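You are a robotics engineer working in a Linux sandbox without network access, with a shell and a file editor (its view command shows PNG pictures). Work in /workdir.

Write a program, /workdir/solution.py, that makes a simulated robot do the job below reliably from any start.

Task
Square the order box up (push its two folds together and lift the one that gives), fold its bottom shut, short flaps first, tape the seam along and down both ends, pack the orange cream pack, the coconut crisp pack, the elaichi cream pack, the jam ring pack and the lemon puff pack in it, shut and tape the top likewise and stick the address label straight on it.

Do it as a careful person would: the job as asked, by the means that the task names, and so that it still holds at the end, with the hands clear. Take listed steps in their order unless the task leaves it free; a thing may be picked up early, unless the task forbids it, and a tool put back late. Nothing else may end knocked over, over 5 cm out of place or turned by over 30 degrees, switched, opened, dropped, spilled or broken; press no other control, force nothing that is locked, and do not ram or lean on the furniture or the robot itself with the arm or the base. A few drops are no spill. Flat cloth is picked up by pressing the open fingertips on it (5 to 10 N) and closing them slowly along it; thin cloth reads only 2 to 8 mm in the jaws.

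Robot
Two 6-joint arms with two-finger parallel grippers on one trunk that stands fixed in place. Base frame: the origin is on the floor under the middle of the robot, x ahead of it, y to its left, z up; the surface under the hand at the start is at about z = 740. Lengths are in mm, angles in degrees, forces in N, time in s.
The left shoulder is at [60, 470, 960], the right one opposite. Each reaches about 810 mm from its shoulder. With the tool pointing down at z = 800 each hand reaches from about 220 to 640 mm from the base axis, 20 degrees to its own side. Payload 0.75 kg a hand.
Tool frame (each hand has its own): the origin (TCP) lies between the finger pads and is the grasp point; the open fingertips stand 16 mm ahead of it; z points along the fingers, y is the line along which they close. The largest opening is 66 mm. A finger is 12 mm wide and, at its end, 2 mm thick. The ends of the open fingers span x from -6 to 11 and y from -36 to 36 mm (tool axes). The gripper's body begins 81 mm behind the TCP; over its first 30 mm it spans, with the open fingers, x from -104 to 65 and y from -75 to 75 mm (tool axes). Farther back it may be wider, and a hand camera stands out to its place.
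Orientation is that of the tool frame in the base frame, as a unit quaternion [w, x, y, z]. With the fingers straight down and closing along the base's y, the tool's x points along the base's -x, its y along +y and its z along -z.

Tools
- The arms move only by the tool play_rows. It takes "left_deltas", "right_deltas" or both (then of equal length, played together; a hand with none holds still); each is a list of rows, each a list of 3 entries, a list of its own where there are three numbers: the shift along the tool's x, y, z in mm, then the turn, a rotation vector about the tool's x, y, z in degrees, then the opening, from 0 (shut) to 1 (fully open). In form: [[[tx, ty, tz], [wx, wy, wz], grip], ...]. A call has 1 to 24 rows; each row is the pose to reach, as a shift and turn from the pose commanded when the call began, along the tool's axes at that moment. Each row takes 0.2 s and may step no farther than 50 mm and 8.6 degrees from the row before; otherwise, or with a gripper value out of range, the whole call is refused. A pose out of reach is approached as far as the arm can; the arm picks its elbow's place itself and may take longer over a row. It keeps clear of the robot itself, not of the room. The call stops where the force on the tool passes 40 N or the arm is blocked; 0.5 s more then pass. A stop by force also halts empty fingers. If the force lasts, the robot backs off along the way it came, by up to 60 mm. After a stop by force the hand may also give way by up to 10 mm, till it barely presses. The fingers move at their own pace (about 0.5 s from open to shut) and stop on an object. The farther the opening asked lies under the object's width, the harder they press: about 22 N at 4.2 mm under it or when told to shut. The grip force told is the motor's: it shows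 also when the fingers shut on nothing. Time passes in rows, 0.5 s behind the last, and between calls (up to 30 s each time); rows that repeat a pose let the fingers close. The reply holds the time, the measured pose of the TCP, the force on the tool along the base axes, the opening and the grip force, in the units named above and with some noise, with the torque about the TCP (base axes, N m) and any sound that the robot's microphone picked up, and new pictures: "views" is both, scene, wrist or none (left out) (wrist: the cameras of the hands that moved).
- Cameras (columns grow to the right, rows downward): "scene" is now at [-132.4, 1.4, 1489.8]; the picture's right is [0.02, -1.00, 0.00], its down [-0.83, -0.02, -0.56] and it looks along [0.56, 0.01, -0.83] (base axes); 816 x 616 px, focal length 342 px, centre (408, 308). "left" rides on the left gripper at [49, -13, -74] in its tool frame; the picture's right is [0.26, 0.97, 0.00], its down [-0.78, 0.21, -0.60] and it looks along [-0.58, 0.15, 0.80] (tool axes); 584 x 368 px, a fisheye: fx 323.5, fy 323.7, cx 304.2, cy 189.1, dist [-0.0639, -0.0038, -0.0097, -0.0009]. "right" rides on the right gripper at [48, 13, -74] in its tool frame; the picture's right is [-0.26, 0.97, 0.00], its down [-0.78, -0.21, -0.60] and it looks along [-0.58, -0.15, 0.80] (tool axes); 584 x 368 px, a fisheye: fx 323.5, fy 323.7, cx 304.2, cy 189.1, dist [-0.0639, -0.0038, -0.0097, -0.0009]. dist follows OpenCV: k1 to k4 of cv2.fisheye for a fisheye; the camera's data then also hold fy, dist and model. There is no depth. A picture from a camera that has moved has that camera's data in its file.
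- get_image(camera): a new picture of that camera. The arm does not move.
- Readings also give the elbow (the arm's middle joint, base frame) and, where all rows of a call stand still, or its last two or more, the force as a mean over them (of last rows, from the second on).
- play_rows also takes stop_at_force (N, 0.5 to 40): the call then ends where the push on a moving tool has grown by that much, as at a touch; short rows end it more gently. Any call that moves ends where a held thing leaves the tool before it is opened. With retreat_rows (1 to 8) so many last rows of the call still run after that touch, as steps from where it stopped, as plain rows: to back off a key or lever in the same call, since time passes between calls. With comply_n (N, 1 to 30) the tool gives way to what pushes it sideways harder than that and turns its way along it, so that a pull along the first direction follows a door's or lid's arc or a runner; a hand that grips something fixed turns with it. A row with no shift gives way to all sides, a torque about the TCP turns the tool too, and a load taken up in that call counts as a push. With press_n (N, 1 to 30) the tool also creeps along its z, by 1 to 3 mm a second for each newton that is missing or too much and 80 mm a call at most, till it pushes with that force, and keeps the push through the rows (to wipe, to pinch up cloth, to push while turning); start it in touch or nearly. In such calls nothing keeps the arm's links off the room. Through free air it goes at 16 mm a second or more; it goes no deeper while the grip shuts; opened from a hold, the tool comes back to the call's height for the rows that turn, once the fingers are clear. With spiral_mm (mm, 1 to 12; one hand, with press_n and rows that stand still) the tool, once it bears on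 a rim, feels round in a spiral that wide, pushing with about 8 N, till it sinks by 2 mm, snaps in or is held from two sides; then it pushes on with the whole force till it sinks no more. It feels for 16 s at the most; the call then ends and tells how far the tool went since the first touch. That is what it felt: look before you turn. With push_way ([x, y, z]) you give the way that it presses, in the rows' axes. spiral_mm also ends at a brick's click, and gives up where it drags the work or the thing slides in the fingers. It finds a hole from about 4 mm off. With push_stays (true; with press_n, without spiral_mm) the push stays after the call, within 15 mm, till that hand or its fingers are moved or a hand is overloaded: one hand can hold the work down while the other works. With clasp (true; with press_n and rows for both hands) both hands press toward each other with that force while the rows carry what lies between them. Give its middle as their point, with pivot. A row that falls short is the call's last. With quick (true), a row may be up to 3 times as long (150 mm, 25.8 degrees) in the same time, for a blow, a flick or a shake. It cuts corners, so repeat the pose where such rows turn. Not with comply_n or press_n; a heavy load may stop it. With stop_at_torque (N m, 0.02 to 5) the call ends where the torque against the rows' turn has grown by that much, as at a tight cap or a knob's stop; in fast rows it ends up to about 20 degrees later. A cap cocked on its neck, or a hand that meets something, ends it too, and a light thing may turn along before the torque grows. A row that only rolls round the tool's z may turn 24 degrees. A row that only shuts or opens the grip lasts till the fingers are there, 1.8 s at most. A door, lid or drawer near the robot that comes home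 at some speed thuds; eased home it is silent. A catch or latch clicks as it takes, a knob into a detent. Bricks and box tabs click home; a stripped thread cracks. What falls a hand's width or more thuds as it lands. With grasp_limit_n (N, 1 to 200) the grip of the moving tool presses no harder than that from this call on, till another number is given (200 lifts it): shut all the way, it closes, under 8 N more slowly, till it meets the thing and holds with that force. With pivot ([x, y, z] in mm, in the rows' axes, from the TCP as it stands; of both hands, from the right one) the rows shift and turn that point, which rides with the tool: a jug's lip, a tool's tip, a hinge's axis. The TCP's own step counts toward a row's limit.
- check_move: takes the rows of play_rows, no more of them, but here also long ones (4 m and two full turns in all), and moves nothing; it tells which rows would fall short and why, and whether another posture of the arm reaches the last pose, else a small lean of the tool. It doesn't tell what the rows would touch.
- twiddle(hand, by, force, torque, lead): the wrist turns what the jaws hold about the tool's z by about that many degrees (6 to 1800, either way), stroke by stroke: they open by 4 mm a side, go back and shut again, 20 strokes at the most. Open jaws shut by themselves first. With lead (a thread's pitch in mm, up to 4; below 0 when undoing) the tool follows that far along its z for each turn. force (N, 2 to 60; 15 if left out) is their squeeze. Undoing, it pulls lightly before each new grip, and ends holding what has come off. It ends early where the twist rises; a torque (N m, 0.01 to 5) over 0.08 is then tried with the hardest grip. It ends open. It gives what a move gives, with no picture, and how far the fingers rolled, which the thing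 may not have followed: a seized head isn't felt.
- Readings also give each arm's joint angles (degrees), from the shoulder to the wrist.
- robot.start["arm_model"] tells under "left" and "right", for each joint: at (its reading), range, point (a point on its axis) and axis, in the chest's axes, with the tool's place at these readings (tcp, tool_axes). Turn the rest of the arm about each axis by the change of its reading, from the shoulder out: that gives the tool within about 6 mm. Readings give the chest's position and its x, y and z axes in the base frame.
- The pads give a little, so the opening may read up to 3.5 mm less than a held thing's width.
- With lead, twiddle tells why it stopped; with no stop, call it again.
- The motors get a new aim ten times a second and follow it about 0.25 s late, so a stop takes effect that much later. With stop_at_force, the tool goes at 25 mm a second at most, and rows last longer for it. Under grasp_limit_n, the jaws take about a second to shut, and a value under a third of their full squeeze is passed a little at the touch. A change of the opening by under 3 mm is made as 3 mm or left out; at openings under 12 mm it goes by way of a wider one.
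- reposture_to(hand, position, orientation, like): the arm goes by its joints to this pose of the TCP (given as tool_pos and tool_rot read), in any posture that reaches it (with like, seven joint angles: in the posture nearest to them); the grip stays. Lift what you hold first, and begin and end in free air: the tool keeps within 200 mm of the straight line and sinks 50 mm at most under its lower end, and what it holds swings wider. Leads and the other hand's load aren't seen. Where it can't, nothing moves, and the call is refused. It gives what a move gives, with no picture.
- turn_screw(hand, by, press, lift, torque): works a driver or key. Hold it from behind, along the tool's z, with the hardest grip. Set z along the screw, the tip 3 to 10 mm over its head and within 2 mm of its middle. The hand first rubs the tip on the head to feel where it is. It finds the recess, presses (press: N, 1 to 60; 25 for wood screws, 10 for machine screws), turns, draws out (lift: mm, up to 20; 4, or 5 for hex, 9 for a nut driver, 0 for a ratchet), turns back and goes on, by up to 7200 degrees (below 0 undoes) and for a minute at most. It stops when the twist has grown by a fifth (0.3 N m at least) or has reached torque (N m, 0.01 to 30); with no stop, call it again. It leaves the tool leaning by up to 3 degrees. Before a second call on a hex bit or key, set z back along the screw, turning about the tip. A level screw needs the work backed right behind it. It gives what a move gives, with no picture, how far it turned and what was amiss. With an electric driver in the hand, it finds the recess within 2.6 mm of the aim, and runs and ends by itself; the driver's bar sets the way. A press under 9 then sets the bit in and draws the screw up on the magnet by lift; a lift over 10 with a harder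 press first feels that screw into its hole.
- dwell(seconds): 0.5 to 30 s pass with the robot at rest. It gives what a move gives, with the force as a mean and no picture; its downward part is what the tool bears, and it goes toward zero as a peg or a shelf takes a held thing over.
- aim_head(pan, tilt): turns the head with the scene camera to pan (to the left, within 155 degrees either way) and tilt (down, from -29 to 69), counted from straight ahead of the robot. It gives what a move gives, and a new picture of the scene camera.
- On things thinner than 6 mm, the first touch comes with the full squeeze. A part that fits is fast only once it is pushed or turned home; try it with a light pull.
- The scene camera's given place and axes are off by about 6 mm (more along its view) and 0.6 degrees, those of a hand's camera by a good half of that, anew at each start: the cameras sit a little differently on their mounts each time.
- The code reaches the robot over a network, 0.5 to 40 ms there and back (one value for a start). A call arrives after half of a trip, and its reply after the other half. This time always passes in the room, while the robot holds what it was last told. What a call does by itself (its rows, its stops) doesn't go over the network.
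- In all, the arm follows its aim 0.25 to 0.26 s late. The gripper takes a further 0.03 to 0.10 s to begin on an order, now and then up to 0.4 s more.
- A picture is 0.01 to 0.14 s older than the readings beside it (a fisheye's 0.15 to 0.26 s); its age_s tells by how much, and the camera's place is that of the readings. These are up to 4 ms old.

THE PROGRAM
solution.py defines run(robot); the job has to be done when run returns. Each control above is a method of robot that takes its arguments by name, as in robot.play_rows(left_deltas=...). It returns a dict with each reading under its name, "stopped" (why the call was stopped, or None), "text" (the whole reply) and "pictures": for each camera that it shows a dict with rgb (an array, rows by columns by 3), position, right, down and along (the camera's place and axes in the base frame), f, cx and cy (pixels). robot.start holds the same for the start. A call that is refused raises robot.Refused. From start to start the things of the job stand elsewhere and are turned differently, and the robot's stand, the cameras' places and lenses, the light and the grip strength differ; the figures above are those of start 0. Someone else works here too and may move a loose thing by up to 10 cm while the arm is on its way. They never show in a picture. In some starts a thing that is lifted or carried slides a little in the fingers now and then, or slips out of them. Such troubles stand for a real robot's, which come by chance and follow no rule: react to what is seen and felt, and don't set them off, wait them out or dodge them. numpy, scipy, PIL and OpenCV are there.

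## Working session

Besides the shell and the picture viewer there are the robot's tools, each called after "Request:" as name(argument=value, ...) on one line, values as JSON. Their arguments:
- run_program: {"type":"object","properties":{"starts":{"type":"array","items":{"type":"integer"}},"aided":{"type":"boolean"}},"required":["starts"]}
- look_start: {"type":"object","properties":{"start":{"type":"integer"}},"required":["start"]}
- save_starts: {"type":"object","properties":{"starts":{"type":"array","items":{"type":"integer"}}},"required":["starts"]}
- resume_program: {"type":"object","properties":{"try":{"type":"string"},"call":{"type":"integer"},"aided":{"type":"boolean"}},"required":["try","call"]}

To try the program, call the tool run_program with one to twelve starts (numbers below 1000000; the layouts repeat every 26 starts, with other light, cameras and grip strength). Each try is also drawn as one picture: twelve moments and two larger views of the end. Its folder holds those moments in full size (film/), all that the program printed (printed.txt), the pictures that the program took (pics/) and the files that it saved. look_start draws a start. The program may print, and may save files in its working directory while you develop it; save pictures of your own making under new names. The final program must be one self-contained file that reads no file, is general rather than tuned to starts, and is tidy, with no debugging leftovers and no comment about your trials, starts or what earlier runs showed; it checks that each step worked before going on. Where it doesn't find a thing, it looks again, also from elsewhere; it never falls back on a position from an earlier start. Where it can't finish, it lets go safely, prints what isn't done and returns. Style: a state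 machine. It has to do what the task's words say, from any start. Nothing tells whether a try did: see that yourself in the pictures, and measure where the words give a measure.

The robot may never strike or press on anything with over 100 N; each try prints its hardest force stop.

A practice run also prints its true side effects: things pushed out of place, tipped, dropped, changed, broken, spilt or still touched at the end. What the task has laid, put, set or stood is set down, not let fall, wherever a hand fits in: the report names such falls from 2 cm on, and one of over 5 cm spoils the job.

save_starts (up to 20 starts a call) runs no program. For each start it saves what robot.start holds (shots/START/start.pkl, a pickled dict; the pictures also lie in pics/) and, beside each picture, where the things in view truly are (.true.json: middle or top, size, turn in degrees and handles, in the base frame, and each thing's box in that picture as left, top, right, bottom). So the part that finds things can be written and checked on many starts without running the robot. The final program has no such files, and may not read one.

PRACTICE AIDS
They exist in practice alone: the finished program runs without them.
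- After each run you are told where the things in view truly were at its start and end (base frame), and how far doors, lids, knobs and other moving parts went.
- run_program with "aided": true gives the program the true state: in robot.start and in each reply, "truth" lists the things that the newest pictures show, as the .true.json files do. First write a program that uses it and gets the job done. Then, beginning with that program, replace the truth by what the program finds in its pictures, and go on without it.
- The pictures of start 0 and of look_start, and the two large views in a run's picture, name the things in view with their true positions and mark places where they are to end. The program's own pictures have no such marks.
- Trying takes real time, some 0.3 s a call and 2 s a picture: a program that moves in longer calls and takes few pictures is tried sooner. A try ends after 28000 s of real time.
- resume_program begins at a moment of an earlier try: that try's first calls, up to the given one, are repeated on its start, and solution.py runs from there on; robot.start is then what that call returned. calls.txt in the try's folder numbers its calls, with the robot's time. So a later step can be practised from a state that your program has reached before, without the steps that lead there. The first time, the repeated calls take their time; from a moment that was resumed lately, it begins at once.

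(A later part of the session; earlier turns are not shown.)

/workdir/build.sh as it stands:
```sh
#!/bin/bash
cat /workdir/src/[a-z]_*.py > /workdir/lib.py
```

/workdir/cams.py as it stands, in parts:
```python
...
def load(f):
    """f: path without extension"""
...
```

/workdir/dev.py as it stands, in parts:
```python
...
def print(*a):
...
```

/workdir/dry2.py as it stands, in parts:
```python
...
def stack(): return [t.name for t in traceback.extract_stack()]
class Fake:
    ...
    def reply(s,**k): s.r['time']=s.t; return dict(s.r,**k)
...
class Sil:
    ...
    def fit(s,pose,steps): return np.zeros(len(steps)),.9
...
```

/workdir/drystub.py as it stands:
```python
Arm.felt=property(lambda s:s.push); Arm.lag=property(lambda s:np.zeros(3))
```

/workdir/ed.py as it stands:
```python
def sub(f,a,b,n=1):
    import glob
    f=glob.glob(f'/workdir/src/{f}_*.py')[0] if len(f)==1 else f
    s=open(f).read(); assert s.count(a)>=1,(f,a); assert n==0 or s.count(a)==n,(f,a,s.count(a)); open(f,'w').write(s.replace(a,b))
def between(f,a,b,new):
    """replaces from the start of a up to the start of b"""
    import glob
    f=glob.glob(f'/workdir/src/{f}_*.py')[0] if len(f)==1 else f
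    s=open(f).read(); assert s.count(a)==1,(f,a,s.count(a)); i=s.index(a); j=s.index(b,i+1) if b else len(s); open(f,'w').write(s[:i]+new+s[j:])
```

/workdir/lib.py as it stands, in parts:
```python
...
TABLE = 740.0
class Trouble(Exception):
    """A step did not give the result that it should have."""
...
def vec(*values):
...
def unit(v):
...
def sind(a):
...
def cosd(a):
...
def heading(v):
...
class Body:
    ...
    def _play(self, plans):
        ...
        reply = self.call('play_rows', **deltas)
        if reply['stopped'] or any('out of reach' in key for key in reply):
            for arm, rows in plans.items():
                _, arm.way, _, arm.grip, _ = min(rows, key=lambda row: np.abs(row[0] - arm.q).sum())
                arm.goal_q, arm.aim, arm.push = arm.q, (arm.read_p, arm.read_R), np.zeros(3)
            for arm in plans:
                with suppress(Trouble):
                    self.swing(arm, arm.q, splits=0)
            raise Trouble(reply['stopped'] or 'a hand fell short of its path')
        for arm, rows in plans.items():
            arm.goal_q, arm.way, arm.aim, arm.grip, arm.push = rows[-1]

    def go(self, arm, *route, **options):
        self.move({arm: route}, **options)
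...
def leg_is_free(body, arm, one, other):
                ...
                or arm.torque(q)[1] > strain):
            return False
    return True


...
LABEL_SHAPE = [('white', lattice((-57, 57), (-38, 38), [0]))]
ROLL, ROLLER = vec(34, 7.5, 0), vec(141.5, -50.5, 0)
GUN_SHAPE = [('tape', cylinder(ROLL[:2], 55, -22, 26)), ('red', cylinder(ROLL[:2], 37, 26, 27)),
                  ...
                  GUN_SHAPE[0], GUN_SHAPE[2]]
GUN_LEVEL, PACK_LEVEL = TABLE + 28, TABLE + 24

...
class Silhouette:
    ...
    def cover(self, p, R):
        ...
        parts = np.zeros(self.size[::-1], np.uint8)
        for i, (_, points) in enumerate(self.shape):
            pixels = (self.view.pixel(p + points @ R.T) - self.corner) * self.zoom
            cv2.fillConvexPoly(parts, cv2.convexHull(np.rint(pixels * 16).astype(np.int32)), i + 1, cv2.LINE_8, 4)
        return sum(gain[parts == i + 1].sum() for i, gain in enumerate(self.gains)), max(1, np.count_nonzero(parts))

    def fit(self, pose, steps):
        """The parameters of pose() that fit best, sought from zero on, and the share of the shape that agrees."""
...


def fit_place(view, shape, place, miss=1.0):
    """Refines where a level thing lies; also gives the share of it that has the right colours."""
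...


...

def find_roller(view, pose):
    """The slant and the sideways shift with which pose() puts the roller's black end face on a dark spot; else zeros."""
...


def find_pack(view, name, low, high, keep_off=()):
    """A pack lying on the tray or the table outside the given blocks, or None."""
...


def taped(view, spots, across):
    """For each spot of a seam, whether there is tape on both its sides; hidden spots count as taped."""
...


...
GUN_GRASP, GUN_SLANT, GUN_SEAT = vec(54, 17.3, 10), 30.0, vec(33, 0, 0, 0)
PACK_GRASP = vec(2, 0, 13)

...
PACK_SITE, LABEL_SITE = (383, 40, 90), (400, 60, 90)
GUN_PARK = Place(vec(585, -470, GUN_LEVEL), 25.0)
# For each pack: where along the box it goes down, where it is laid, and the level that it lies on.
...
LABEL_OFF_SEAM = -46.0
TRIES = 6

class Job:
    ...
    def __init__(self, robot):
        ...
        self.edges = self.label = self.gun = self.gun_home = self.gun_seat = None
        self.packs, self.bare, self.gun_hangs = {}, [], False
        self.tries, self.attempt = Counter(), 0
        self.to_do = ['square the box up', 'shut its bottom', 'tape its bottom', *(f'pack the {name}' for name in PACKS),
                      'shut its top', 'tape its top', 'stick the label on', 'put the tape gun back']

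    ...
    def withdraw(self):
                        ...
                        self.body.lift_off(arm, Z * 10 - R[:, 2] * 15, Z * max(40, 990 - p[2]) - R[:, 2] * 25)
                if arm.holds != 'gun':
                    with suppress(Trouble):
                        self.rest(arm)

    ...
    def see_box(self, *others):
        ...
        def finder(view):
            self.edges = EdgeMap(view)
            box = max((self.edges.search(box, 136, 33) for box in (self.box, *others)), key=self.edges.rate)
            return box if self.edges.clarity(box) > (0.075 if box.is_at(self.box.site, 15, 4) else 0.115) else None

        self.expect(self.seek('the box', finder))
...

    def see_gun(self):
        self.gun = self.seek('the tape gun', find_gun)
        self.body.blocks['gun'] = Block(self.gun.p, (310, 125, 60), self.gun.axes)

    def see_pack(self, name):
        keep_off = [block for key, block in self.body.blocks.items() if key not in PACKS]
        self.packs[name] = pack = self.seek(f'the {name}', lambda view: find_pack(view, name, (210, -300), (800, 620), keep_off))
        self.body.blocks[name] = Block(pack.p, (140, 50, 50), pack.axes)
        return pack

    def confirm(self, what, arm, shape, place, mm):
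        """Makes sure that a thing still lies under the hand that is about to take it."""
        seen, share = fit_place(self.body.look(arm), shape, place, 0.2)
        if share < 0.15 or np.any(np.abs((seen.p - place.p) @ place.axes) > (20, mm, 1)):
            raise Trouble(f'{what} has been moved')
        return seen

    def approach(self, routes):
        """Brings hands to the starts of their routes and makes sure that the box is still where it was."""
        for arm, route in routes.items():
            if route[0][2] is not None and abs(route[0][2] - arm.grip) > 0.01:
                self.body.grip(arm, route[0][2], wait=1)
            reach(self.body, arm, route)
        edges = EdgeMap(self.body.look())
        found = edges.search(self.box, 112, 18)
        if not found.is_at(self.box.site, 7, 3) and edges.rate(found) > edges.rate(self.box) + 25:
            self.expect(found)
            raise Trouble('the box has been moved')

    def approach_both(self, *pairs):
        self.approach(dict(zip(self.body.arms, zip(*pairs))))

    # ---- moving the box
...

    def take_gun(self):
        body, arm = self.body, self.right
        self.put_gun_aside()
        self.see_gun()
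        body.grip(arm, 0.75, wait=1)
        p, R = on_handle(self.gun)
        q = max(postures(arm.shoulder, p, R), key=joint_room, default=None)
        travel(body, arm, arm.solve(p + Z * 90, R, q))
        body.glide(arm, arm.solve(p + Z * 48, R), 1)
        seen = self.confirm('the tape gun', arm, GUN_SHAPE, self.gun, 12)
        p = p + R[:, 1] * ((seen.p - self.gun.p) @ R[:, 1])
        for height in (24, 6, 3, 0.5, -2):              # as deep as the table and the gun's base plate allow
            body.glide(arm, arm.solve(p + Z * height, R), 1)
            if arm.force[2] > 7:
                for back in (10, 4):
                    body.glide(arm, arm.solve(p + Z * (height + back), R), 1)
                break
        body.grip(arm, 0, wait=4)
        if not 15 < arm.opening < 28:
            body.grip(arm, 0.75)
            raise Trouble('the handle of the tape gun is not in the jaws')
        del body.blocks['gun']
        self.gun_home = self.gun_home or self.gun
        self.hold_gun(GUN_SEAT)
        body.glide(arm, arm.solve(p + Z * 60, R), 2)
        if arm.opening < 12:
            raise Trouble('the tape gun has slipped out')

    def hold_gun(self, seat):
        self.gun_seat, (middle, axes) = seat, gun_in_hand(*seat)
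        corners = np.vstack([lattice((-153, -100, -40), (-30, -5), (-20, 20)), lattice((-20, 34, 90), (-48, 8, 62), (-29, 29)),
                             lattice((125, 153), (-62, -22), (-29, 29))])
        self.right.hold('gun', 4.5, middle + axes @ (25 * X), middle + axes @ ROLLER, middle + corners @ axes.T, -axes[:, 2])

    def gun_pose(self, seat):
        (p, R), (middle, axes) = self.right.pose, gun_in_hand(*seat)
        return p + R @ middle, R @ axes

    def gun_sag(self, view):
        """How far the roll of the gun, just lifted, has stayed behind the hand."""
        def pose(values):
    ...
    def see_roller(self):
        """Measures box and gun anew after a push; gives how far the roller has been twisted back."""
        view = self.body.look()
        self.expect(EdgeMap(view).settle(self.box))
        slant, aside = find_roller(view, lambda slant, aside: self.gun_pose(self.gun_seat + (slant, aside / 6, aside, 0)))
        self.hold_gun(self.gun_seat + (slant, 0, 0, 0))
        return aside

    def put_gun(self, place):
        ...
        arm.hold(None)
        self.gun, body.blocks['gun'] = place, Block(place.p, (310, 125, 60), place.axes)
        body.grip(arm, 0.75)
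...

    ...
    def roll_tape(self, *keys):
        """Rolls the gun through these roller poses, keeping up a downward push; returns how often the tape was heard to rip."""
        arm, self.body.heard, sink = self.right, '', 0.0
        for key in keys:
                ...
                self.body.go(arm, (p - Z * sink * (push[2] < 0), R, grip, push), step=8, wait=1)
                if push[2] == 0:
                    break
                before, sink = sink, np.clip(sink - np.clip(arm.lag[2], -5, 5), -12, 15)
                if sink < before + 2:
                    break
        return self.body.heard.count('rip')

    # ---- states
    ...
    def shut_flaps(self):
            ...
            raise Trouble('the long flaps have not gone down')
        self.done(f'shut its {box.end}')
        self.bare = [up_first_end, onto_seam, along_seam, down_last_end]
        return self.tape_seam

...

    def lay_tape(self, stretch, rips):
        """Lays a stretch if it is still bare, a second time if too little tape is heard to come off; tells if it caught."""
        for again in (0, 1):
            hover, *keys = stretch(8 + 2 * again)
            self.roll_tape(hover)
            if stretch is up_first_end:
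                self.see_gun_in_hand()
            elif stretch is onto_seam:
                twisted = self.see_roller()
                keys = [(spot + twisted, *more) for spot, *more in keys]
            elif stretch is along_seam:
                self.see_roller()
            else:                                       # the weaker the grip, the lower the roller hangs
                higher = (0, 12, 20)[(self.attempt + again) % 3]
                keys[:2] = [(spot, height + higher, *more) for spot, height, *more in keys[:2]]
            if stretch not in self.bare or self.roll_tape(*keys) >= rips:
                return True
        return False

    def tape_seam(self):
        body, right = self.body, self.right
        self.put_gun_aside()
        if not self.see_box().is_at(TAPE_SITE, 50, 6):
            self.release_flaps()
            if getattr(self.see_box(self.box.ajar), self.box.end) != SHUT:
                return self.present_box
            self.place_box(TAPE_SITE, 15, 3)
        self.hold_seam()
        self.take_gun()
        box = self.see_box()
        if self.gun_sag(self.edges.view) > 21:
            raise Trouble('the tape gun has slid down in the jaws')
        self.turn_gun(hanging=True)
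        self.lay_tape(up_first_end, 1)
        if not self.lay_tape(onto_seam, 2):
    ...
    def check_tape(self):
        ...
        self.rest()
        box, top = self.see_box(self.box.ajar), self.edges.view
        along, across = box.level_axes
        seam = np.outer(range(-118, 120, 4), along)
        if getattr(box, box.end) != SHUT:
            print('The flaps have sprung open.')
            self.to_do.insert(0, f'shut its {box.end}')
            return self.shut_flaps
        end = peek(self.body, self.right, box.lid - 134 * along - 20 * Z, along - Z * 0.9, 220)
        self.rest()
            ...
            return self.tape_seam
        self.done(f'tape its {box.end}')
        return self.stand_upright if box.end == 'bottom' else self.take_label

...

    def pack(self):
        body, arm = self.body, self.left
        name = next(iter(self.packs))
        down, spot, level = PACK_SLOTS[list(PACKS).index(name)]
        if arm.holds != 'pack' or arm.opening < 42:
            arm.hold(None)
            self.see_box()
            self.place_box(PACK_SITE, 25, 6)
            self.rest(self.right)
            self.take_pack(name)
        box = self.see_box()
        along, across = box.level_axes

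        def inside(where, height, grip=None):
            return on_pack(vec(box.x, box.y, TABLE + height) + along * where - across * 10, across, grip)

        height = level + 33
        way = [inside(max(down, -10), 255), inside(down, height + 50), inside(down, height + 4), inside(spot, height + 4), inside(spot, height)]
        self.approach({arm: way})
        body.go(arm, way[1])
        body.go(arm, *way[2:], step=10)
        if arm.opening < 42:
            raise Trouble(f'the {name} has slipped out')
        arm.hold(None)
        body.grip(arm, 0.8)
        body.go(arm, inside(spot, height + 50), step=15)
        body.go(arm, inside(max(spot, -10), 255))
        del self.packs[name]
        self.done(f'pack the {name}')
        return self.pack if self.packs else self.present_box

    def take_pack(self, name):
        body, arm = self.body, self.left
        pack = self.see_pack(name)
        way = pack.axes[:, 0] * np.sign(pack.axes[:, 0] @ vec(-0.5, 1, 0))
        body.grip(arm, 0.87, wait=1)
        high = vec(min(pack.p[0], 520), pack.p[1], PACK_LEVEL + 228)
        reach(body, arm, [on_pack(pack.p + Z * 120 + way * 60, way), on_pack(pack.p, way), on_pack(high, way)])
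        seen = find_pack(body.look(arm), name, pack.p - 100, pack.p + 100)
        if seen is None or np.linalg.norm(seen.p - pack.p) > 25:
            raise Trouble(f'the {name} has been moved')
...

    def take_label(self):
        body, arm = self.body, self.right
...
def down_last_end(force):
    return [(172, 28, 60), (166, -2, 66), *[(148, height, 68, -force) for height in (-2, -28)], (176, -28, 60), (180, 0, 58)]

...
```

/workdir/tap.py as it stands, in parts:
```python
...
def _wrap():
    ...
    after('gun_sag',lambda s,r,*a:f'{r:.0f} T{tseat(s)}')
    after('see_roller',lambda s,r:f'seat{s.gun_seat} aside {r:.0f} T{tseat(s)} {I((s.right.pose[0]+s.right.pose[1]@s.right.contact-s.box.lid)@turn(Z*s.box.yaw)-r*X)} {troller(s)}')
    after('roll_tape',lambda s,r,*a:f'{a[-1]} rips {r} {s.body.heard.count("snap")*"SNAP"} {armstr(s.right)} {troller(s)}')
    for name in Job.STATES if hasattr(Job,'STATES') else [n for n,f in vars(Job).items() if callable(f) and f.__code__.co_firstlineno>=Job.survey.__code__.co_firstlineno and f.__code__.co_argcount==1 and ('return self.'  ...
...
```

```bash
cd /workdir; cp -r src src_087; python - <<'E'
from ed import *
# --- arms: open fingers that come off a thing are no trouble
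between('b',"        if reply['stopped'] or any('out of reach'","        for arm, rows in plans.items():\n            arm.goal_q, arm.way, arm.aim",'''        if reply['stopped'] or any('out of reach' in key for key in reply):
            reached = min(np.abs([row[0] for row in rows] - arm.q).sum(1).argmin() for arm, rows in plans.items())
            for arm, rows in plans.items():
                _, arm.way, _, arm.grip, _ = rows[reached]
                arm.goal_q, arm.aim, arm.push = arm.q, (arm.read_p, arm.read_R), np.zeros(3)
            for arm in plans:
                with suppress(Trouble):
                    self.swing(arm, arm.q, splits=0)
            if 'left the tool' in str(reply['stopped']) and all(arm.holds is None and arm.grip > 0.5 for arm in plans):
                return self._play({arm: rows[reached:] for arm, rows in plans.items()})
            raise Trouble(reply['stopped'] or 'a hand fell short of its path')
''')
# --- things
sub('f',"ROLL, ROLLER = vec(34, 7.5, 0), vec(141.5, -50.5, 0)","HANDLE, ROLL, ROLLER = vec(-93, -17.5, 2), vec(34, 7.5, 0), vec(141.5, -50.5, 0)")
sub('f','''        for i, (_, points) in enumerate(self.shape):
            pixels = (self.view.pixel(p + points @ R.T) - self.corner) * self.zoom
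''','''        placed = [p + points @ R.T for _, points in self.shape]
        for i in np.argsort([-np.linalg.norm(points.mean(0) - self.view.p) for points in placed]).tolist():
            pixels = (self.view.pixel(placed[i]) - self.corner) * self.zoom
''')
between('f',"    def fit(self, pose, steps):","def fit_place(",'''    def fit(self, pose, steps, *others):
        """The parameters of pose() that fit this and other pictures best, sought from zero on, and the share that agrees."""
        def cover(values):
            return np.sum([each.cover(*pose(values)) for each in (self, *others)], axis=0)

        best, scale = np.zeros(len(steps)), 1.0
        score, area = cover(best)
        moves = np.array([move for move in np.ndindex((3,) * len(steps)) if 0 < np.count_nonzero(np.subtract(move, 1)) < 3])
        for _ in range(60):
            tries = best + (moves - 1) * steps * scale
            covers = np.array([cover(values) for values in tries])
            pick = covers[:, 0].argmax()
            if covers[pick, 0] > score:
                best, (score, area) = tries[pick], covers[pick]
            elif scale < 0.1:
                break
            else:
                scale /= 2
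        return best, score / area


''')
sub('f',"def find_roller(view, pose):",'''def find_handle(view, low=(200, -660), high=(900, 100)):
    """Roughly where the handle of a fallen gun lies, heading for the roll; or None."""
    grid = level_grid(low, high, GUN_LEVEL + 10, 3.0)
    bar, share = best_bar(grid, sample(view, coloured(view, 'red'), grid), 115, 30)
    rolls = [bar.p + side * 127 * bar.axes[:, 0] + np.vstack([circle(25), circle(50)]) for side in (1, -1)]
    backwards = sample(view, coloured(view, 'tape'), np.array(rolls)).sum(1).argmax()
    return Place(bar.p, bar.yaw - 180 * backwards) if share > 0.2 else None


def fit_fallen_gun(views, handle):
    """The position and axes of a gun that lies on either face or edge, perhaps propped up on something."""
    def pose(roll, values):
        R = handle.axes @ turn(values[3:]) @ turn(X * roll)
        return handle.p + handle.axes @ values[:3] - R @ HANDLE, R

    fits = []
    for roll in range(0, 360, 90):
        first, *others = (Silhouette(view, GUN_SHAPE, *pose(roll, np.zeros(6)), 0.5) for view in views)
        values, share = first.fit(partial(pose, roll), vec(8, 5, 8, 10, 6, 4), *others)
        fits.append((first.cover(*pose(roll, values))[0] + others[0].cover(*pose(roll, values))[0], *pose(roll, values)))
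    return max(fits, key=lambda fit: fit[0])[1:]


def find_roller(view, pose):''')
between('f',"def find_pack(","def taped(",'''def find_pack(view, name, low, high, level=PACK_LEVEL, keep_off=()):
    """A pack lying on this level outside the given blocks, or None."""
    grid = level_grid(low, high, level, 3.0)
    mask = sample(view, coloured(view, PACKS[name]), grid)
    for block in keep_off:
        mask[block.distance(grid) < 20] = 0
    place, share = best_bar(grid, mask, 135, 52)
    return fit_place(view, [(PACKS[name], PACK_SHAPE)], place, 0.1)[0] if share > 0.2 else None


''')
E
grep -n "def on_pack" -A4 src/g_poses.py; cat dry2.py | head -120
```

```text
140:def on_pack(point, way, grip=None):
141-    """The grasp of a pack whose length lies this way."""
142-    return touch(point, frame(lean(way, 20), np.cross(way, Z)), PACK_GRASP, grip)
143-
144-
"""kinematic dry run of the whole job with stubbed vision: python dry2.py start [noise seed]"""
import sys,os,json,traceback; sys.path.insert(0,'/workdir')
from tap import *
import tap,lib
tap.DRY[0]=True
S=int(sys.argv[1]); NOISE=float(sys.argv[2]) if len(sys.argv)>2 else 0; rnd=np.random.default_rng(int(sys.argv[3]) if len(sys.argv)>3 else S)
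st=pickle.load(open(f'/workdir/shots/{S}/start.pkl','rb'))
import glob
T={}
for f in glob.glob(f'/workdir/shots/{S}/**/*.true.json',recursive=True):
    j=json.load(open(f)); j=j if isinstance(j,list) else j.get('things',j)
    T.update({t['name']:t for t in j})
def cen(t): return np.array(t.get('centre') or t.get('middle') or t.get('top'),float)
def stack(): return [t.name for t in traceback.extract_stack()]
class Fake:
    class Refused(Exception): pass
    def __init__(s):
        s.r={k:v for k,v in st.items() if k!='pictures'}; s.r['stopped']=None; s.start=dict(s.r); s.t=0
        s.arms={n:Arm(n,s.start) for n in('left','right')}; s.aim={n:a.aim for n,a in s.arms.items()}; s.q={n:a.motors for n,a in s.arms.items()}; s.low={}; s.w={'left':0,'right':0}
    def check(s):
        b=tap.JOB[0].body; P={a.name:outline(a,s.q[a.name]) for a in b.arms}
        A=np.vstack([p for p,_ in P.values()]); r=np.concatenate([r for _,r in P.values()])
        vals=[('hands',(cdist(P['left'][0],P['right'][0])-P['left'][1][:,None]-P['right'][1]).min()),('table',(A[:,2]-r).min()-740),('stand',(FURNITURE[1].distance(A)-r).min()),('pitch',min(abs(q[4]) for q in s.q.values())),('room',min(joint_room(q) for q in s.q.values())),('torqueL',-abs(b.left.torque(s.q['left'])[1])*10),('torque',-abs(b.right.torque(s.q['right'])[1])*10)]
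        vals+=[(k,(bl.distance(A)-r).min()) for k,bl in b.blocks.items() if k in('feeder','leaflet')]
        st_=[n for n in stack() if n in STATES][-1:]
        for k,v in vals:
            k=(k,)+tuple(st_)
            if v<s.low.get(k,(1e9,))[0]: s.low[k]=(round(float(v)),where(),[I(chain(a.shoulder,s.q[a.name])[0]) for a in b.arms])
    def put(s,name,p,R,near):
        a=getattr(tap.JOB[0],name); qs=postures(a.shoulder,p,R)
        if not qs: say('OUT OF REACH',name,I(p),where()); return
        q=min(qs,key=lambda q:np.abs(q-near).sum()); s.q[name]=q
        q=q+SAG+SAG_PER_NM*a.torque(q); p,R=chain(a.shoulder,q)[:2]
        s.r[name+'_joint angles']=np.insert(q*a.signs,2,0).tolist(); s.r[name+'_tool_pos']=p.tolist(); s.r[name+'_tool_rot']=to_quat(R)
    def reply(s,**k): s.r['time']=s.t; return dict(s.r,**k)
    def play_rows(s,**k):
        Q={}; K=stack()
        for name in s.arms:
            rows=k.get(name+'_deltas')
            if not rows: continue
            p0,R0=s.aim[name]; last=(p0,R0); n=len(rows)
            for t,w,g in rows:
                p,R=p0+R0@t,R0@turn(w); d=turn_of(last[1].T@R)
                if np.linalg.norm(p-last[0])>50 or np.linalg.norm(d)>8.6: raise s.Refused(f'step {np.linalg.norm(p-last[0]):.0f} mm {np.linalg.norm(d):.1f} deg')
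                last=(p,R); s.put(name,p,R,s.q[name]); Q.setdefault(name,[]).append(s.q[name])
            s.aim[name]=last
            w=22 if 'take_gun' in K else 46 if 'take_pack' in K else 3 if 'carry_box' in K else s.w[name]
            s.w[name]=w if 66*g<w else 0; s.r[name+'_opening']=max(66*g,s.w[name])
        for i in range(0,n,2):
            for name in Q: s.q[name]=Q[name][i]
            s.check()
        s.t+=n*.2+.5; return s.reply(heard='rip') if 'roll_tape' in K else s.reply()
    def reposture_to(s,hand,position,orientation,like):
        s.aim[hand]=(np.array(position),from_quat(orientation)); s.put(hand,*s.aim[hand],np.array(like)[[0,1,3,4,5,6]]*s.arms[hand].signs); s.t+=3; s.check(); return s.reply()
    def dwell(s,seconds): s.t+=seconds; return s.reply()
    def aim_head(s,**k): return s.reply()
    def get_image(s,camera):
        return s.reply(pictures={camera:dict(rgb=np.zeros((4,4,3),np.uint8),position=[0,0,1500],right=[0,-1,0],down=[-1,0,0],along=[0,0,-1],f=330,cx=292,cy=184)})
def thing(k): return next(t for n,t in T.items() if n==k)
moved=[None]
class E:
    def __init__(s,v): s.view=v
    def search(s,box,*a):
        job=tap.JOB[0]; K=stack()
        if 'survey' in K:
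            t=thing('order box'); return replace(box,x=cen(t)[0],y=cen(t)[1],yaw=t['yaw']%180)
        key=(box.roll,box.shear,box.bottom,box.top,round(box.x),round(box.y))
        if 'approach' not in K and box is job.box and key!=moved[0]:
            box=replace(box,x=box.x+rnd.uniform(-1,1)*8*NOISE,y=box.y+rnd.uniform(-1,1)*8*NOISE,yaw=box.yaw+rnd.uniform(-1,1)*3*NOISE)
            moved[0]=(box.roll,box.shear,box.bottom,box.top,round(box.x),round(box.y))
        return box
    def rate(s,b): j=tap.JOB[0].box; return -abs(b.roll-j.roll)-abs(b.shear-j.shear)
    def clarity(s,b): return .2
    def settle(s,b): return b
    def fit_flaps(s,b,*a): return b
    def fit_shear(s,b,a): return b
lib.EdgeMap=E
lib.white_balance=lambda v:np.ones(3); lib.calibrate=lambda *a:None
lib.find_label=lambda v:Place(cen(thing('address label'))*(1,1,0)+Z*LABEL_LEVEL,wrap(thing('address label')['yaw'],90))
g=dict(centre=[rnd.uniform(409,474),rnd.uniform(-343,-203),769],yaw=rnd.uniform(-25,25))
T.setdefault('order box',dict(centre=[476,193,742],yaw=-80))
lib.find_gun=lambda v:tap.JOB[0].gun or Place(cen(g)*(1,1,0)+Z*GUN_LEVEL,g['yaw'])
lib.find_pack=lambda v,name,*a:Place(cen(thing(name))*(1,1,0)+Z*PACK_LEVEL,thing(name)['yaw'])
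lib.fit_place=lambda v,sh,p,*a:(p,.9); lib.taped=lambda v,s,a:np.ones(len(s),bool)
class Sil:
    def __init__(s,*a): pass
    def fit(s,pose,steps): return np.zeros(len(steps)),.9
lib.Silhouette=Sil; lib.find_roller=lambda v,p:np.array([rnd.uniform(-2,6),rnd.uniform(0,20)])
if os.path.exists('/workdir/drystub.py'): exec(open('/workdir/drystub.py').read())
os.makedirs(f'/workdir/tmp/dry{S}',exist_ok=True); os.chdir(f'/workdir/tmp/dry{S}')
f=Fake(); job=dev(f,troubles=int(os.environ.get('TR',0)))
out=open('out.txt').read().splitlines()
print('\n'.join(l[:200] for l in out if not l.startswith('    ') or os.environ.get('V') or 'File' in l) if not os.environ.get('Q') else '\n'.join(l[:200] for l in out if '!!' in l or 'END' in l or 'Error' in l or 'OUT OF' in l))
lim=dict(hands=15,table=0,stand=15,pitch=6,room=4,torque=-100,torqueL=-100,feeder=8,leaflet=15)
for k,v in f.low.items():
    if v[0]<lim[k[0]]: print('LOW',k,v)
```

```bash
cd /workdir; python - <<'E'
from ed import *
sub('g','''def on_pack(point, way, grip=None):
    """The grasp of a pack whose length lies this way."""
    return touch(point, frame(lean(way, 20), np.cross(way, Z)), PACK_GRASP, grip)
''','''def pinch(point, ahead, side, slant, tilt=0.0):
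    """A pinch from above, in which the gun's handle can swing; the tool's y is to the gun's left (side 1) or right."""
    return touch(point, turn(ahead * tilt) @ frame(lean(-ahead, slant), side * np.cross(Z, ahead)), PINCH)


def on_pack(point, way, grip=None, tilt=0.0):
    """The grasp of a pack whose length lies this way."""
    return touch(point, turn(way * tilt) @ frame(lean(way, 20), np.cross(way, Z)), PACK_GRASP, grip)


def in_box(box, spot, height, grip=None, twist=0.0):
    """The grasp of a pack that lies across the open box; the hand only just fits between the long walls."""
    along, across = box.level_axes
    return on_pack(vec(box.x, box.y, TABLE + height) + along * spot - across * 10, turn(Z * twist) @ across, grip)
''')
sub('g',"PACK_GRASP = vec(2, 0, 13)","PINCH, PACK_GRASP = vec(2, 0, 9), vec(2, 0, 13)")
sub('h',"GUN_PARK = Place(vec(585, -470, GUN_LEVEL), 25.0)","GUN_PARK, GUN_REFUGE = Place(vec(585, -470, GUN_LEVEL), 25.0), Place(vec(470, -460, GUN_LEVEL), 25.0)")
sub('h',"TRIES = 6","TRIES = 8")
sub('h',"        self.packs, self.bare, self.gun_hangs = {}, [], False","        self.packs, self.bare = {}, []\n        self.gun_hangs = self.gun_missed = False")
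sub('h',"                if arm.holds != 'gun':\n","                if arm.holds not in ('gun', 'handle'):\n")
sub('h','''            box = max((self.edges.search(box, 136, 33) for box in (self.box, *others)), key=self.edges.rate)
            return box if self.edges.clarity(box) > (0.075 if box.is_at(self.box.site, 15, 4) else 0.115) else None
''','''            for swing in (33, 90)[:1 if self.box.roll == LYING else 2]:
                box = max((self.edges.search(box, 136, swing) for box in (self.box, *others)), key=self.edges.rate)
                if box.is_at(self.box.site, 25, 10):
                    break
            return box if self.edges.clarity(box) > (0.075 if box.is_at(self.box.site, 15, 4) else 0.115) else None
''')
between('h',"    def see_gun(self):","    def confirm(",'''    def see_gun(self):
        self.gun = self.seek('the tape gun', find_gun)
        self.body.blocks['gun'] = Block(self.gun.p, GUN_SIZE, self.gun.axes)

    def see_pack(self, name):
        """Finds a pack on the tray or the table or, if it has slipped out of the hand, in the box."""
        def finder(view):
            keep_off = [block for key, block in self.body.blocks.items() if key not in PACKS]
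            return find_pack(view, name, (210, -300), (800, 620), PACK_LEVEL, keep_off)

        pack = finder(self.body.look())
        if pack is None and self.box.roll == UPRIGHT:
            pack = self.pack_in_box(name, peek(self.body, self.left, self.box.centre, -Z, 330), PACK_LEVEL + 25)
        self.packs[name] = pack = pack or self.seek(f'the {name}', finder)
        self.body.blocks[name] = Block(pack.p, (140, 50, 50), pack.axes)
        return pack

    def pack_in_box(self, name, view, level):
        pack = find_pack(view, name, self.box.centre - 160, self.box.centre + 160, level)
        return pack if pack and self.box.block.distance(pack.p) < 0 else None

    def see_from_both_sides(self, what, arm, place, finder):
        """Finds a long thing at whatever height it lies, from two pictures taken across it; gives these too."""
        way = unit((place.p - arm.shoulder) * (1, 1, 0)) * 0.25 - Z
        views = [peek(self.body, arm, place.p, way + place.axes[:, 1] * side, 330) for side in (-0.22, 0.22)]
        found = [finder(view, low=place.p - 160, high=place.p + 160) for view in views]
        if None in found:
            raise Trouble(f'{what} is not to be seen from above')
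        eyes = np.array([view.p for view in views])
        return Place(triangulate(eyes, np.array([unit(seen.p - eye) for seen, eye in zip(found, eyes)])), found[1].yaw), views

''')
between('h',"    def take_gun(self):","    def hold_gun(",'''    def take_gun(self):
        body, arm = self.body, self.right
        self.put_gun_aside()
        gun = find_gun(body.look())
        if self.gun_missed or gun is None or self.gun_grasp(gun) is None:
            self.fetch_gun()
            gun = self.seek('the tape gun', find_gun)
        self.gun, self.gun_missed, body.blocks['gun'] = gun, True, Block(gun.p, GUN_SIZE, gun.axes)
        body.grip(arm, 0.75, wait=1)
        p, R = on_handle(gun)
        travel(body, arm, arm.solve(p + Z * 90, R, self.gun_grasp(gun)))
        body.glide(arm, arm.solve(p + Z * 48, R), 1)
        seen = self.confirm('the tape gun', arm, GUN_SHAPE, gun, 12)
        p = p + R[:, 1] * ((seen.p - gun.p) @ R[:, 1])
        for height in (24, 6, 3, 0.5, -2):              # as deep as the table and the gun's base plate allow
            body.glide(arm, arm.solve(p + Z * height, R), 1)
            if arm.force[2] > 7:
                for back in (10, 4):
                    body.glide(arm, arm.solve(p + Z * (height + back), R), 1)
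                break
        body.grip(arm, 0, wait=4)
        if not 15 < arm.opening < 28:
            body.grip(arm, 0.75)
            raise Trouble('the handle of the tape gun is not in the jaws')
        del body.blocks['gun']
        self.gun_missed = False
        self.hold_gun(GUN_SEAT)
        body.glide(arm, arm.solve(p + Z * 60, R), 2)
        if arm.opening < 12:
            raise Trouble('the tape gun has slipped out')

    def gun_grasp(self, gun):
        """Joint angles for the working grasp of the gun, or None where the hand has no room for it."""
        arm, (p, R) = self.right, on_handle(gun)
        q = max(postures(arm.shoulder, p, R), key=joint_room, default=None)
        if q is None or joint_room(q) < 4 or not postures(arm.shoulder, p + Z * 90, R):
            return None
        points, radii = outline(arm, q)
        return q if min((self.body.blocks[key].distance(points) - radii).min() for key in ('box', 'feeder')) > 0 else None

    def fetch_gun(self):
        """Lifts a gun that lies badly by the end of its handle, so that it hangs, and lays it down roll up in the open."""
        body, arm = self.body, self.right
        handle, views = self.see_from_both_sides('the tape gun', arm, self.seek('the tape gun', find_handle), find_handle)
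        p, R = fit_fallen_gun(views, handle)
        ahead, on_edge = unit(R[:, 0] * (1, 1, 0)), abs(R[2, 1]) > 0.7
        left = np.sign(R[:, 2 if on_edge else 1] @ np.cross(Z, ahead))
        body.grip(arm, 0.85, wait=1)
        body.blocks['gun'] = Block(p + R @ (46 * X), GUN_SIZE - 96 * X, R)
        options = []
        for spot, slant, tilt in lattice((-115, -95, -80), range(-40, 51, 10), range(-30, 31, 10)):
            for side in (1, -1):
                pose = pinch(p + R @ (spot, *HANDLE[1:]), ahead, side, slant, tilt)
                options += [(abs(tilt) + abs(slant - 10) / 3 + spot / 2 + 30 * (side != left), spot, slant, side, pose, q)
                            for q in postures(arm.shoulder, *pose[:2])
                            if joint_room(q) > 10 and q[2] > 40 and arm.torque(q)[1] < MOST_TORQUE - 2]
        options = (option for option in sorted(options, key=lambda option: option[0]) if clearance(body, arm, option[-1]) > 4)
        _, spot, slant, side, (grasp, tool, *_), q = next(options, [None] * 4 + [[None] * 2, None])
        if q is None:
            raise Trouble('the tape gun is out of reach')
        body.blocks['gun'] = Block(p, GUN_SIZE, R)
        travel(body, arm, arm.solve(grasp - tool[:, 2] * 80, tool, q))
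        body.glide(arm, q, 4)
        body.grip(arm, 0, wait=4)
        if not 15 < arm.opening < 42:
            body.grip(arm, 0.85)
            raise Trouble('the handle of the tape gun is not in the jaws')
        del body.blocks['gun']
        arm.hold('handle', 4.5, PINCH, PINCH)
        try:
            length = 153 - spot
            over = GUN_REFUGE.p + Z * (length + 20)
            for part in np.linspace(0, 1, 11):          # straight up, as far as the reach allows
                top = pinch(np.append((grasp + (over - grasp) * part)[:2], over[2]), ahead, side, slant)
                if np.linalg.norm(top[0] - HAND * top[1][:, 2] - arm.shoulder) < 570:
                    break
            body.glide(arm, arm.solve(*top[:2]), 5)
            body.glide(arm, arm.solve(*pinch(over, ahead, side, 0)[:2], vec(0, 0, 90, 0, 90, 0)), 3)
            self.lay_gun_down(spot, side * left, on_edge)
        finally:
            arm.hold(None)
        self.gun_missed = False
        self.rest(arm)

    def lay_gun_down(self, spot, side, on_edge):
        """Lets the hanging gun's far end trail on the table till the gun lies; one held by its faces is tipped over."""
        body, arm, length = self.body, self.right, 153 - spot
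        ahead, end = GUN_REFUGE.axes[:, 0], GUN_REFUGE.p + GUN_REFUGE.axes @ (spot, HANDLE[1], 4 + 50 * on_edge)
        over = arm.goal[0] + arm.goal[1] @ PINCH
        body.glide(arm, arm.solve(*pinch(over, ahead, side, 10)[:2], vec(0, 0, 90, 0, 90, 0)), 4)
        for angle in range(0, 91, 15):
            drag = max(0, 1 - angle / 30)
            point = end + ahead * (length * (1 - sind(angle)) + 70 * drag) + Z * ((length - 28) * cosd(angle) + 20 * drag)
            body.glide(arm, arm.solve(*pinch(point, ahead, side, GUN_SLANT)[:2]), 1 + (angle == 0))
        p, R, *_ = pinch(end, ahead, side, GUN_SLANT, 50 * on_edge)
        if on_edge:
            body.glide(arm, arm.solve(p, R), 3)
        arm.hold(None)
        body.blocks['gun'] = Block(GUN_REFUGE.p, GUN_SIZE, GUN_REFUGE.axes)
        body.grip(arm, 0.9)
        body.glide(arm, arm.solve(p - R[:, 2] * 60 + Z * 40, R), 3)

''')
sub('h',"Block(place.p, (310, 125, 60), place.axes)","Block(place.p, GUN_SIZE, place.axes)")
sub('f',"GUN_LEVEL, PACK_LEVEL =","GUN_SIZE = vec(310, 125, 60)\nGUN_LEVEL, PACK_LEVEL =")
sub('h',"        self.see_gun()\n        for name in PACKS:","        self.see_gun()\n        self.gun_home = self.gun\n        for name in PACKS:")
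# --- taping
sub('h','''        """Measures box and gun anew after a push; gives how far the roller has been twisted back."""''','''        """Measures the box, and how the gun has turned in the jaws, after a push."""''')
sub('h',"        slant, aside = find_roller(view","        slant, _ = find_roller(view")
sub('h',"        self.hold_gun(self.gun_seat + (slant, 0, 0, 0))\n        return aside\n","        self.hold_gun(self.gun_seat + (slant, 0, 0, 0))\n")
sub('h','''                if push[2] == 0:
                    break
''','''                if push[2] == 0:
                    break
                if np.hypot(*arm.lag[:2]) > 14:         # the roller has left the lid or run against something
                    self.body.lift_off(arm, arm.lag, arm.lag + Z * 50)
                    return 0
''')
between('h',"    def lay_tape(self","    def tape_seam(",'''    def lay_tape(self, stretch, rips):
        """Lays a stretch if it is still bare, a second time if too little tape is heard to come off; tells if it caught."""
        for again in (0, 1):
            hover, *keys = stretch(8 + 2 * again)
            self.roll_tape(hover)
            if stretch is up_first_end:
                self.see_gun_in_hand()
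            elif stretch is not down_last_end:
                self.see_roller()
            if stretch not in self.bare:
                return True
            if stretch is onto_seam:                    # the push on the first end has twisted the roller back
                keys = [(spot + 19 * (up_first_end in self.bare) + 8 * again, *more) for spot, *more in keys]
            self.body.heard = ''
            if stretch is down_last_end:
                self.touch_last_end((-5, 5)[(self.attempt + again) % 2], 8 + 2 * again)
            if self.roll_tape(*keys) and self.body.heard.count('rip') >= rips:
                return True
        return False

    def touch_last_end(self, highest, force):
        """Presses the roller on the last end just under its edge: lower each time that it runs onto the lid instead."""
        for height in range(highest, highest - 37, -12):
            self.roll_tape((166, height, 66), (148, height, 68, -force))
            if self.right.felt @ self.box.level_axes[0] < -3:
                break
            self.roll_tape((148, 22, 64), (172, 22, 62))

''')
sub('h','''keeping up a downward push; returns how often the tape was heard to rip."""
        arm, self.body.heard, sink = self.right, '', 0.0''','''keeping up a downward push; tells whether it got to the last."""
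        arm, sink = self.right, 0.0''')
sub('h',"                    return 0\n","                    return False\n")
sub('h',"        return self.body.heard.count('rip')\n","        return True\n")
sub('h',"    return [(172, 28, 60), (166, -2, 66), *[(148, height, 68, -force) for height in (-2, -28)], (176, -28, 60), (180, 0, 58)]",
 "    return [(172, 28, 60), (148, -40, 68, -force), (176, -40, 60), (180, 0, 58)]")
sub('h','''        box, top = self.see_box(self.box.ajar), self.edges.view
        along, across = box.level_axes
        seam = np.outer(range(-118, 120, 4), along)
        if getattr(box, box.end) != SHUT:
            print('The flaps have sprung open.')
            self.to_do.insert(0, f'shut its {box.end}')
            return self.shut_flaps
''','''        if getattr(self.see_box(self.box.ajar), self.box.end) != SHUT:
            print('The flaps have sprung open.')
            return self.present_box
        if not self.box.is_at(TAPE_SITE, 50, 12):
            self.place_box(TAPE_SITE, 15, 3)
            self.rest()
            self.see_box()
        box, top, (along, across) = self.box, self.edges.view, self.box.level_axes
        seam = np.outer(range(-118, 120, 4), along)
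''')
sub('h',"        self.done(f'shut its {box.end}')\n","")
sub('h',"        self.done(f'tape its {box.end}')\n","        self.done(f'shut and tape its {box.end}')\n")
sub('h',"""['square the box up', 'shut its bottom', 'tape its bottom', *(f'pack the {name}' for name in PACKS),
                      'shut its top', 'tape its top', 'stick the label on', 'put the tape gun back']""","""['square the box up', 'shut and tape its bottom', *(f'pack the {name}' for name in PACKS),
                      'shut and tape its top', 'stick the label on', 'put the tape gun back']""")
# --- packs
between('h',"    def pack(self):","    def take_label(",'''    def pack(self):
        body, arm = self.body, self.left
        name = next(iter(self.packs))
        down, spot, level = PACK_SLOTS[list(PACKS).index(name)]
        if arm.holds != 'pack' or arm.opening < 39:
            arm.hold(None)
            self.see_box()
            self.place_box(PACK_SITE, 25, 6)
            self.rest(self.right)
            self.take_pack(name)
        if arm.holds:
            inside, height = partial(in_box, self.see_box()), level + 33
            way = [inside(max(down, -10), 255), inside(down, height + 50), inside(down, height + 4), inside(spot, height + 4),
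                   inside(spot, height)]
            self.approach({arm: way})
            body.go(arm, way[1])
            body.go(arm, *way[2:], step=10)
            if arm.opening < 39:
                raise Trouble(f'the {name} has slipped out')
            arm.hold(None)
            body.grip(arm, 0.8)
            body.go(arm, inside(spot, height + 50), step=15)
            body.go(arm, inside(max(spot, -10), 255))
            if self.pack_in_box(name, body.look(arm), PACK_LEVEL + level) is None:
                raise Trouble(f'the {name} is not in the box')
        del self.packs[name]
        self.done(f'pack the {name}')
        return self.pack if self.packs else self.present_box

    def take_pack(self, name):
        body, arm = self.body, self.left
        pack = self.see_pack(name)
        in_the_box = self.box.block.distance(pack.p) < 0
        if self.attempt or in_the_box:                  # a pack that has fallen may lie on top of others
            pack, _ = self.see_from_both_sides(f'the {name}', arm, pack, partial(find_pack, name=name, level=pack.p[2]))
            pack = Place(np.append(pack.p[:2], max(pack.p[2], PACK_LEVEL)), pack.yaw)
        body.grip(arm, 0.87, wait=1)
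        lift = self.come_to_pack_in_box(pack) if in_the_box else self.come_to_pack(name, pack)
        if lift is None:
            return print(f'The {name} has fallen into the box and stays as it lies.')
        body.grip(arm, 0.55)
        if not 39 < arm.opening < 54:
            body.grip(arm, 0.87)
            body.go(arm, *lift)
            raise Trouble(f'the {name} is not in the jaws')
        del body.blocks[name]
        arm.hold('pack', 1.2, PACK_GRASP, PACK_GRASP, PACK_GRASP + (PACK_SHAPE - Z * 13) @ on_pack(FREE, X)[1], -on_pack(FREE, X)[1][2])
        body.go(arm, lift[0], step=10)
        body.go(arm, *lift[1:])

    def come_to_pack(self, name, pack):
        """Puts the open left hand round a pack, leaning away from the box if need be; gives the way up from there."""
        def route(pack, way, tilt):
            grasp, high = pack.p + Z * 13, vec(min(pack.p[0], 520), pack.p[1], PACK_LEVEL + 228)
            down = [on_pack(grasp + turn(way * tilt) @ shift, way, None, tilt) for shift in (Z * 107 + way * 60, Z * 42, FREE, Z * 30)]
            return down + [on_pack(grasp + turn(way * tilt) @ Z * 70, way, None, tilt), on_pack(high, way, None, tilt / 2)]

        def room(way, tilt):
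            with suppress(Trouble):
                poses = route(pack, way, tilt)
                points = outline(arm, arm.solve(*poses[2][:2], posture_for(arm, poses)))[0]
                return min(self.box.block.distance(points).min(), 8) - abs(tilt) / 4 + way @ (-0.5, 1, 0)
            return -np.inf

        body, arm = self.body, self.left
        way, tilt = max(((pack.axes[:, 0] * side, tilt) for side in (1, -1) for tilt in (0, 14, -14, 28, -28)), key=lambda v: room(*v))
        reach(body, arm, route(pack, way, tilt))
        seen = find_pack(body.look(arm), name, pack.p - 100, pack.p + 100, pack.p[2])
        if seen is None or np.linalg.norm(seen.p - pack.p) > 25:
            raise Trouble(f'the {name} has been moved')
        way = seen.axes[:, 0] * np.sign(seen.axes[:, 0] @ way)
        _, over, grasp, *lift = route(Place(seen.p + way * ((pack.p - seen.p) @ way), seen.yaw), way, tilt)
        body.go(arm, over)
        self.confirm(f'the {name}', arm, [(PACKS[name], PACK_SHAPE)], seen, 7)
        body.go(arm, grasp, step=12)
        return lift

    def come_to_pack_in_box(self, pack):
        """The same for a pack that has fallen into the box; gives None where the hand does not fit in."""
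        box, twist = self.box, wrap(pack.yaw - self.box.yaw - 90, 180)
        spot, aside = box.level_axes @ (pack.p - box.centre)
        spot += (aside + 10) * np.tan(np.radians(twist))
        if abs(spot) > 62 or abs(twist) > 30:
            return None
        height, twist = pack.p[2] - TABLE + 13, np.clip(twist / 2, -8, 8)
        lift = [in_box(box, spot, height + 50, None, twist), in_box(box, np.clip(spot, -10, 30), 255)]
        grasp = in_box(box, spot, height, None, twist)
        self.approach({self.left: [*lift[::-1], grasp]})
        self.body.go(self.left, lift[0])
        self.body.go(self.left, grasp, step=10)
        return lift

''')
E
sed -i "s/lambda s,r:f'seat{s.gun_seat} aside {r:.0f} T{tseat(s)} {I((s.right.pose\[0\]+s.right.pose\[1\]@s.right.contact-s.box.lid)@turn(Z\*s.box.yaw)-r\*X)}/lambda s,r:f'seat{s.gun_seat} T{tseat(s)} {I((s.right.pose[0]+s.right.pose[1]@s.right.contact-s.box.lid)@turn(Z*s.box.yaw))}/; s/{a\[-1\]} rips {r} /{I(a[-1])} {r} rips {s.body.heard.count(\"rip\")} /" tap.py; grep -n "see_roller\|'roll_tape" tap.py | cut -c1-150; cat drystub.py 2>/dev/null
```

```text
108:    after('see_roller',lambda s,r:f'seat{s.gun_seat} T{tseat(s)} {I((s.right.pose[0]+s.right.pose[1]@s.right.contact-s.box.lid)@turn(Z*s.box.yaw))
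109:    after('roll_tape',lambda s,r,*a:f'{I(a[-1])} {r} rips {s.body.heard.count("rip")} {s.body.heard.count("snap")*"SNAP"} {armstr(s.right)} {troll
Arm.felt=property(lambda s:s.push); Arm.lag=property(lambda s:np.zeros(3))
```

```bash
cd /workdir; python - <<'E'
from ed import *
sub('h',"        self.gun_hangs = self.gun_missed = False","        self.gun_hangs, self.gun_misses = False, 0")
sub('h',"if self.gun_missed or gun is None","if self.gun_misses > 1 or gun is None")
sub('h',"        self.gun, self.gun_missed, body.blocks['gun'] = gun, True, Block(gun.p, GUN_SIZE, gun.axes)\n","        self.gun, body.blocks['gun'] = gun, Block(gun.p, GUN_SIZE, gun.axes)\n        self.gun_misses += 1\n")
sub('h',"self.gun_missed = False","self.gun_misses = 0",2)
sub('h',"if pack is None and self.box.roll == UPRIGHT:","if pack is None and self.box.roll == UPRIGHT and self.attempt:")
sub('h',"""        if lift is None:
            return print(f'The {name} has fallen into the box and stays as it lies.')
        body.grip(arm, 0.55)
""","""        del body.blocks[name]
        if lift is None:
            print(f'The {name} has fallen into the box and stays as it lies.')
            return
        body.grip(arm, 0.55)
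""")
sub('h',"""        del body.blocks[name]
        arm.hold('pack', 1.2, PACK_GRASP, PACK_GRASP, PACK_GRASP + (PACK_SHAPE - Z * 13) @ on_pack(FREE, X)[1], -on_pack(FREE, X)[1][2])
""","""        level = on_pack(FREE, X)[1]
        arm.hold('pack', 1.2, PACK_GRASP, PACK_GRASP, PACK_GRASP + (PACK_SHAPE - Z * 13) @ level, -level[2])
""")
E
cat >> tap.py <<'E'
def tgun(job):
    for n,t in job.body.robot.now.items():
        if 'gun' in n: return f"T{I(t['centre'])} h{I(t['handles'][0])} yaw{heading(np.subtract(t['centre'],t['handles'][0])):.0f} tilt{t.get('tilt')}"
    return 'T?'
def _wrap2():
    import lib
    ff=lib.fit_fallen_gun
    def g(views,handle):
        p,R=ff(views,handle); say('   ',JOB[0].body.robot.n,'fallen gun: rough',I(handle.p),f'{handle.yaw:.0f} fit',I(p),'h',I(p+R@HANDLE),f'tilt {np.degrees(np.arccos(R[2,2])):.0f}',tgun(JOB[0])); return p,R
    lib.fit_fallen_gun=g
    fg=lib.find_gun
    def h(view,*a):
        r=fg(view,*a); say('   ',JOB[0].body.robot.n,'find_gun',r and f'{I(r.p)} {r.yaw:.0f}',tgun(JOB[0])) if JOB[0] and not DRY[0] else 0; return r
    lib.find_gun=h
    pb=Job.pack_in_box
    def k(s,name,*a):
        r=pb(s,name,*a); say('   ',s.body.robot.n,'pack_in_box',name,r and f'{I(r.p)} {r.yaw:.0f}','T'+tthing(s,name)); return r
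    Job.pack_in_box=k
    bs_=Job.see_from_both_sides
    def m(s,what,*a):
        r=bs_(s,what,*a); say('   ',s.body.robot.n,'both sides',what,I(r[0].p),f'{r[0].yaw:.0f}','T'+tthing(s,what[4:])); return r
    Job.see_from_both_sides=m
_wrap2()
def inject(robot,chance,limit=1):
    """dev only: lets the held thing fall now and then. chance: {(holds, name in stack): probability a call}"""
    import traceback
    rnd=np.random.default_rng(int(os.getcwd().split('/')[-1].replace('_start',''))); left={k:limit for k in chance}
    swing,play=Body.swing,Body._play
    def due(arm):
        K=[t.name for t in traceback.extract_stack()]
        for k,p in chance.items():
            if arm.holds==k[0] and k[1] in K and left[k] and arm.opening>(12 if k[0]=='gun' else 39) and rnd.uniform()<p: left[k]-=1; return True
    def drop(s,arm):
        g=arm.grip; rows=[[[0,0,0],[0,0,0],v] for v in (min(1,(arm.opening+6)/66),)*3+(g,)*4]
        s.call('play_rows',**{arm.name+'_deltas':rows}); say('  !! DROP',s.robot.n,arm.holds,I(arm.pose[0]),where()); raise Trouble('dropped on purpose')
    def _swing(s,arm,q,*a,**k):
        if due(arm): swing(s,arm,arm.goal_q+(q-arm.goal_q)*rnd.uniform(.1,1)); drop(s,arm)
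        swing(s,arm,q,*a,**k)
    def _play(s,plans):
        arm=next(iter(plans))
        if len(plans)==1 and arm.holds=='pack' and due(arm): play(s,{arm:plans[arm][:1+rnd.integers(len(plans[arm]))]}); drop(s,arm)
        play(s,plans)
    Body.swing,Body._play=_swing,_play
    return rnd,left
E
cat > drystub.py <<'E'
Arm.felt=property(lambda s:s.push); Arm.lag=property(lambda s:np.zeros(3))
_fp=lib.find_pack
lib.find_pack=lambda v,name,*a,**k:Place(tap.JOB[0].box.centre,0) if 'pack_in_box' in stack() else _fp(v,name)
_rep=Fake.reply
Fake.reply=lambda s,**k:_rep(s,**({'heard':'rip rip'} if 'heard' in k else k))
E
./build.sh; Q=1 python dry2.py 0; Q=1 python dry2.py 5 1
```

```text
The box is packed, taped and labelled.
  !! 923 The box is packed, taped and labelled.
END 923 t=1786 real=11
LOW ('hands', 'tape_seam') (10, 'tape_seam:1965/lay_tape:1929/roll_tape:1695', ['(368 4 932)', '(170 83 1028)'])
LOW ('pitch', 'tape_seam') (0, 'tape_seam:1962/glide:344', ['(365 8 844)', '(382 -171 1097)'])
LOW ('table', 'check_tape') (-11, 'check_tape:1971/put_gun_aside:1664/put_gun:1653/glide:344', ['(254 519 1101)', '(550 -512 770)'])
LOW ('pitch', 'check_tape') (2, 'check_tape:1971/put_gun_aside:1664/put_gun:1647/turn_gun:1674', ['(254 519 1101)', '(381 44 1230)'])
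LOW ('feeder', 'take_label') (-20, 'take_label:2113', ['(254 519 1101)', '(628 -188 848)'])
LOW ('table', 'return_gun') (-2, 'return_gun:2150/put_gun:1653/glide:344', ['(254 519 1101)', '(397 -294 766)'])
  !! at park_gun:1733/take_gun:1512/fetch_gun:1551/seek:1350
  !! 139 the tape gun is not to be seen
END 139 t=210 real=2
```

```bash
cd /workdir; cat > tmp/gg.py <<'E'
import sys; sys.path.insert(0,'/workdir')
from tap import *
import glob,json,types
for S in range(20):
    try: st=pickle.load(open(f'/workdir/shots/{S}/start.pkl','rb'))
    except Exception: continue
    T={}
    for f in glob.glob(f'/workdir/shots/{S}/**/*.true.json',recursive=True):
        j=json.load(open(f)); j=j if isinstance(j,list) else j.get('things',j); T.update({t['name']:t for t in j})
    g=[t for n,t in T.items() if 'gun' in n]
    if not g or 'order box' not in T: print(S,'-'); continue
    g=g[0]; c=np.array(g['centre']); d=c-np.array(g['handles'][0]); gun=Place(c*(1,1,0)+Z*GUN_LEVEL,heading(d)-10.66)
    job=Job(types.SimpleNamespace(start=st)); t=T['order box']; b,e=truth_box(T,job.box)
    if b is None: print(S,'nobox'); continue
    arm=job.right; arm.grip=.75; p,R=on_handle(gun); q=max(postures(arm.shoulder,p,R),key=joint_room)
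    P,r=outline(arm,q); print(S,I(gun.p),round(gun.yaw),bs(b)[:24],round(joint_room(q)),round((b.block.distance(P)-r).min()))
E
python tmp/gg.py
```

```text
0 -
1 -
2 -
3 -
4 -
5 -
6 -
7 -
8 -
9 -
10 -
11 -
12 -
13 -
14 -
15 -
16 (470 -203 768) -5 [468.3 169.9 yaw90.0 r90 39 32
17 -
18 -
19 -
```

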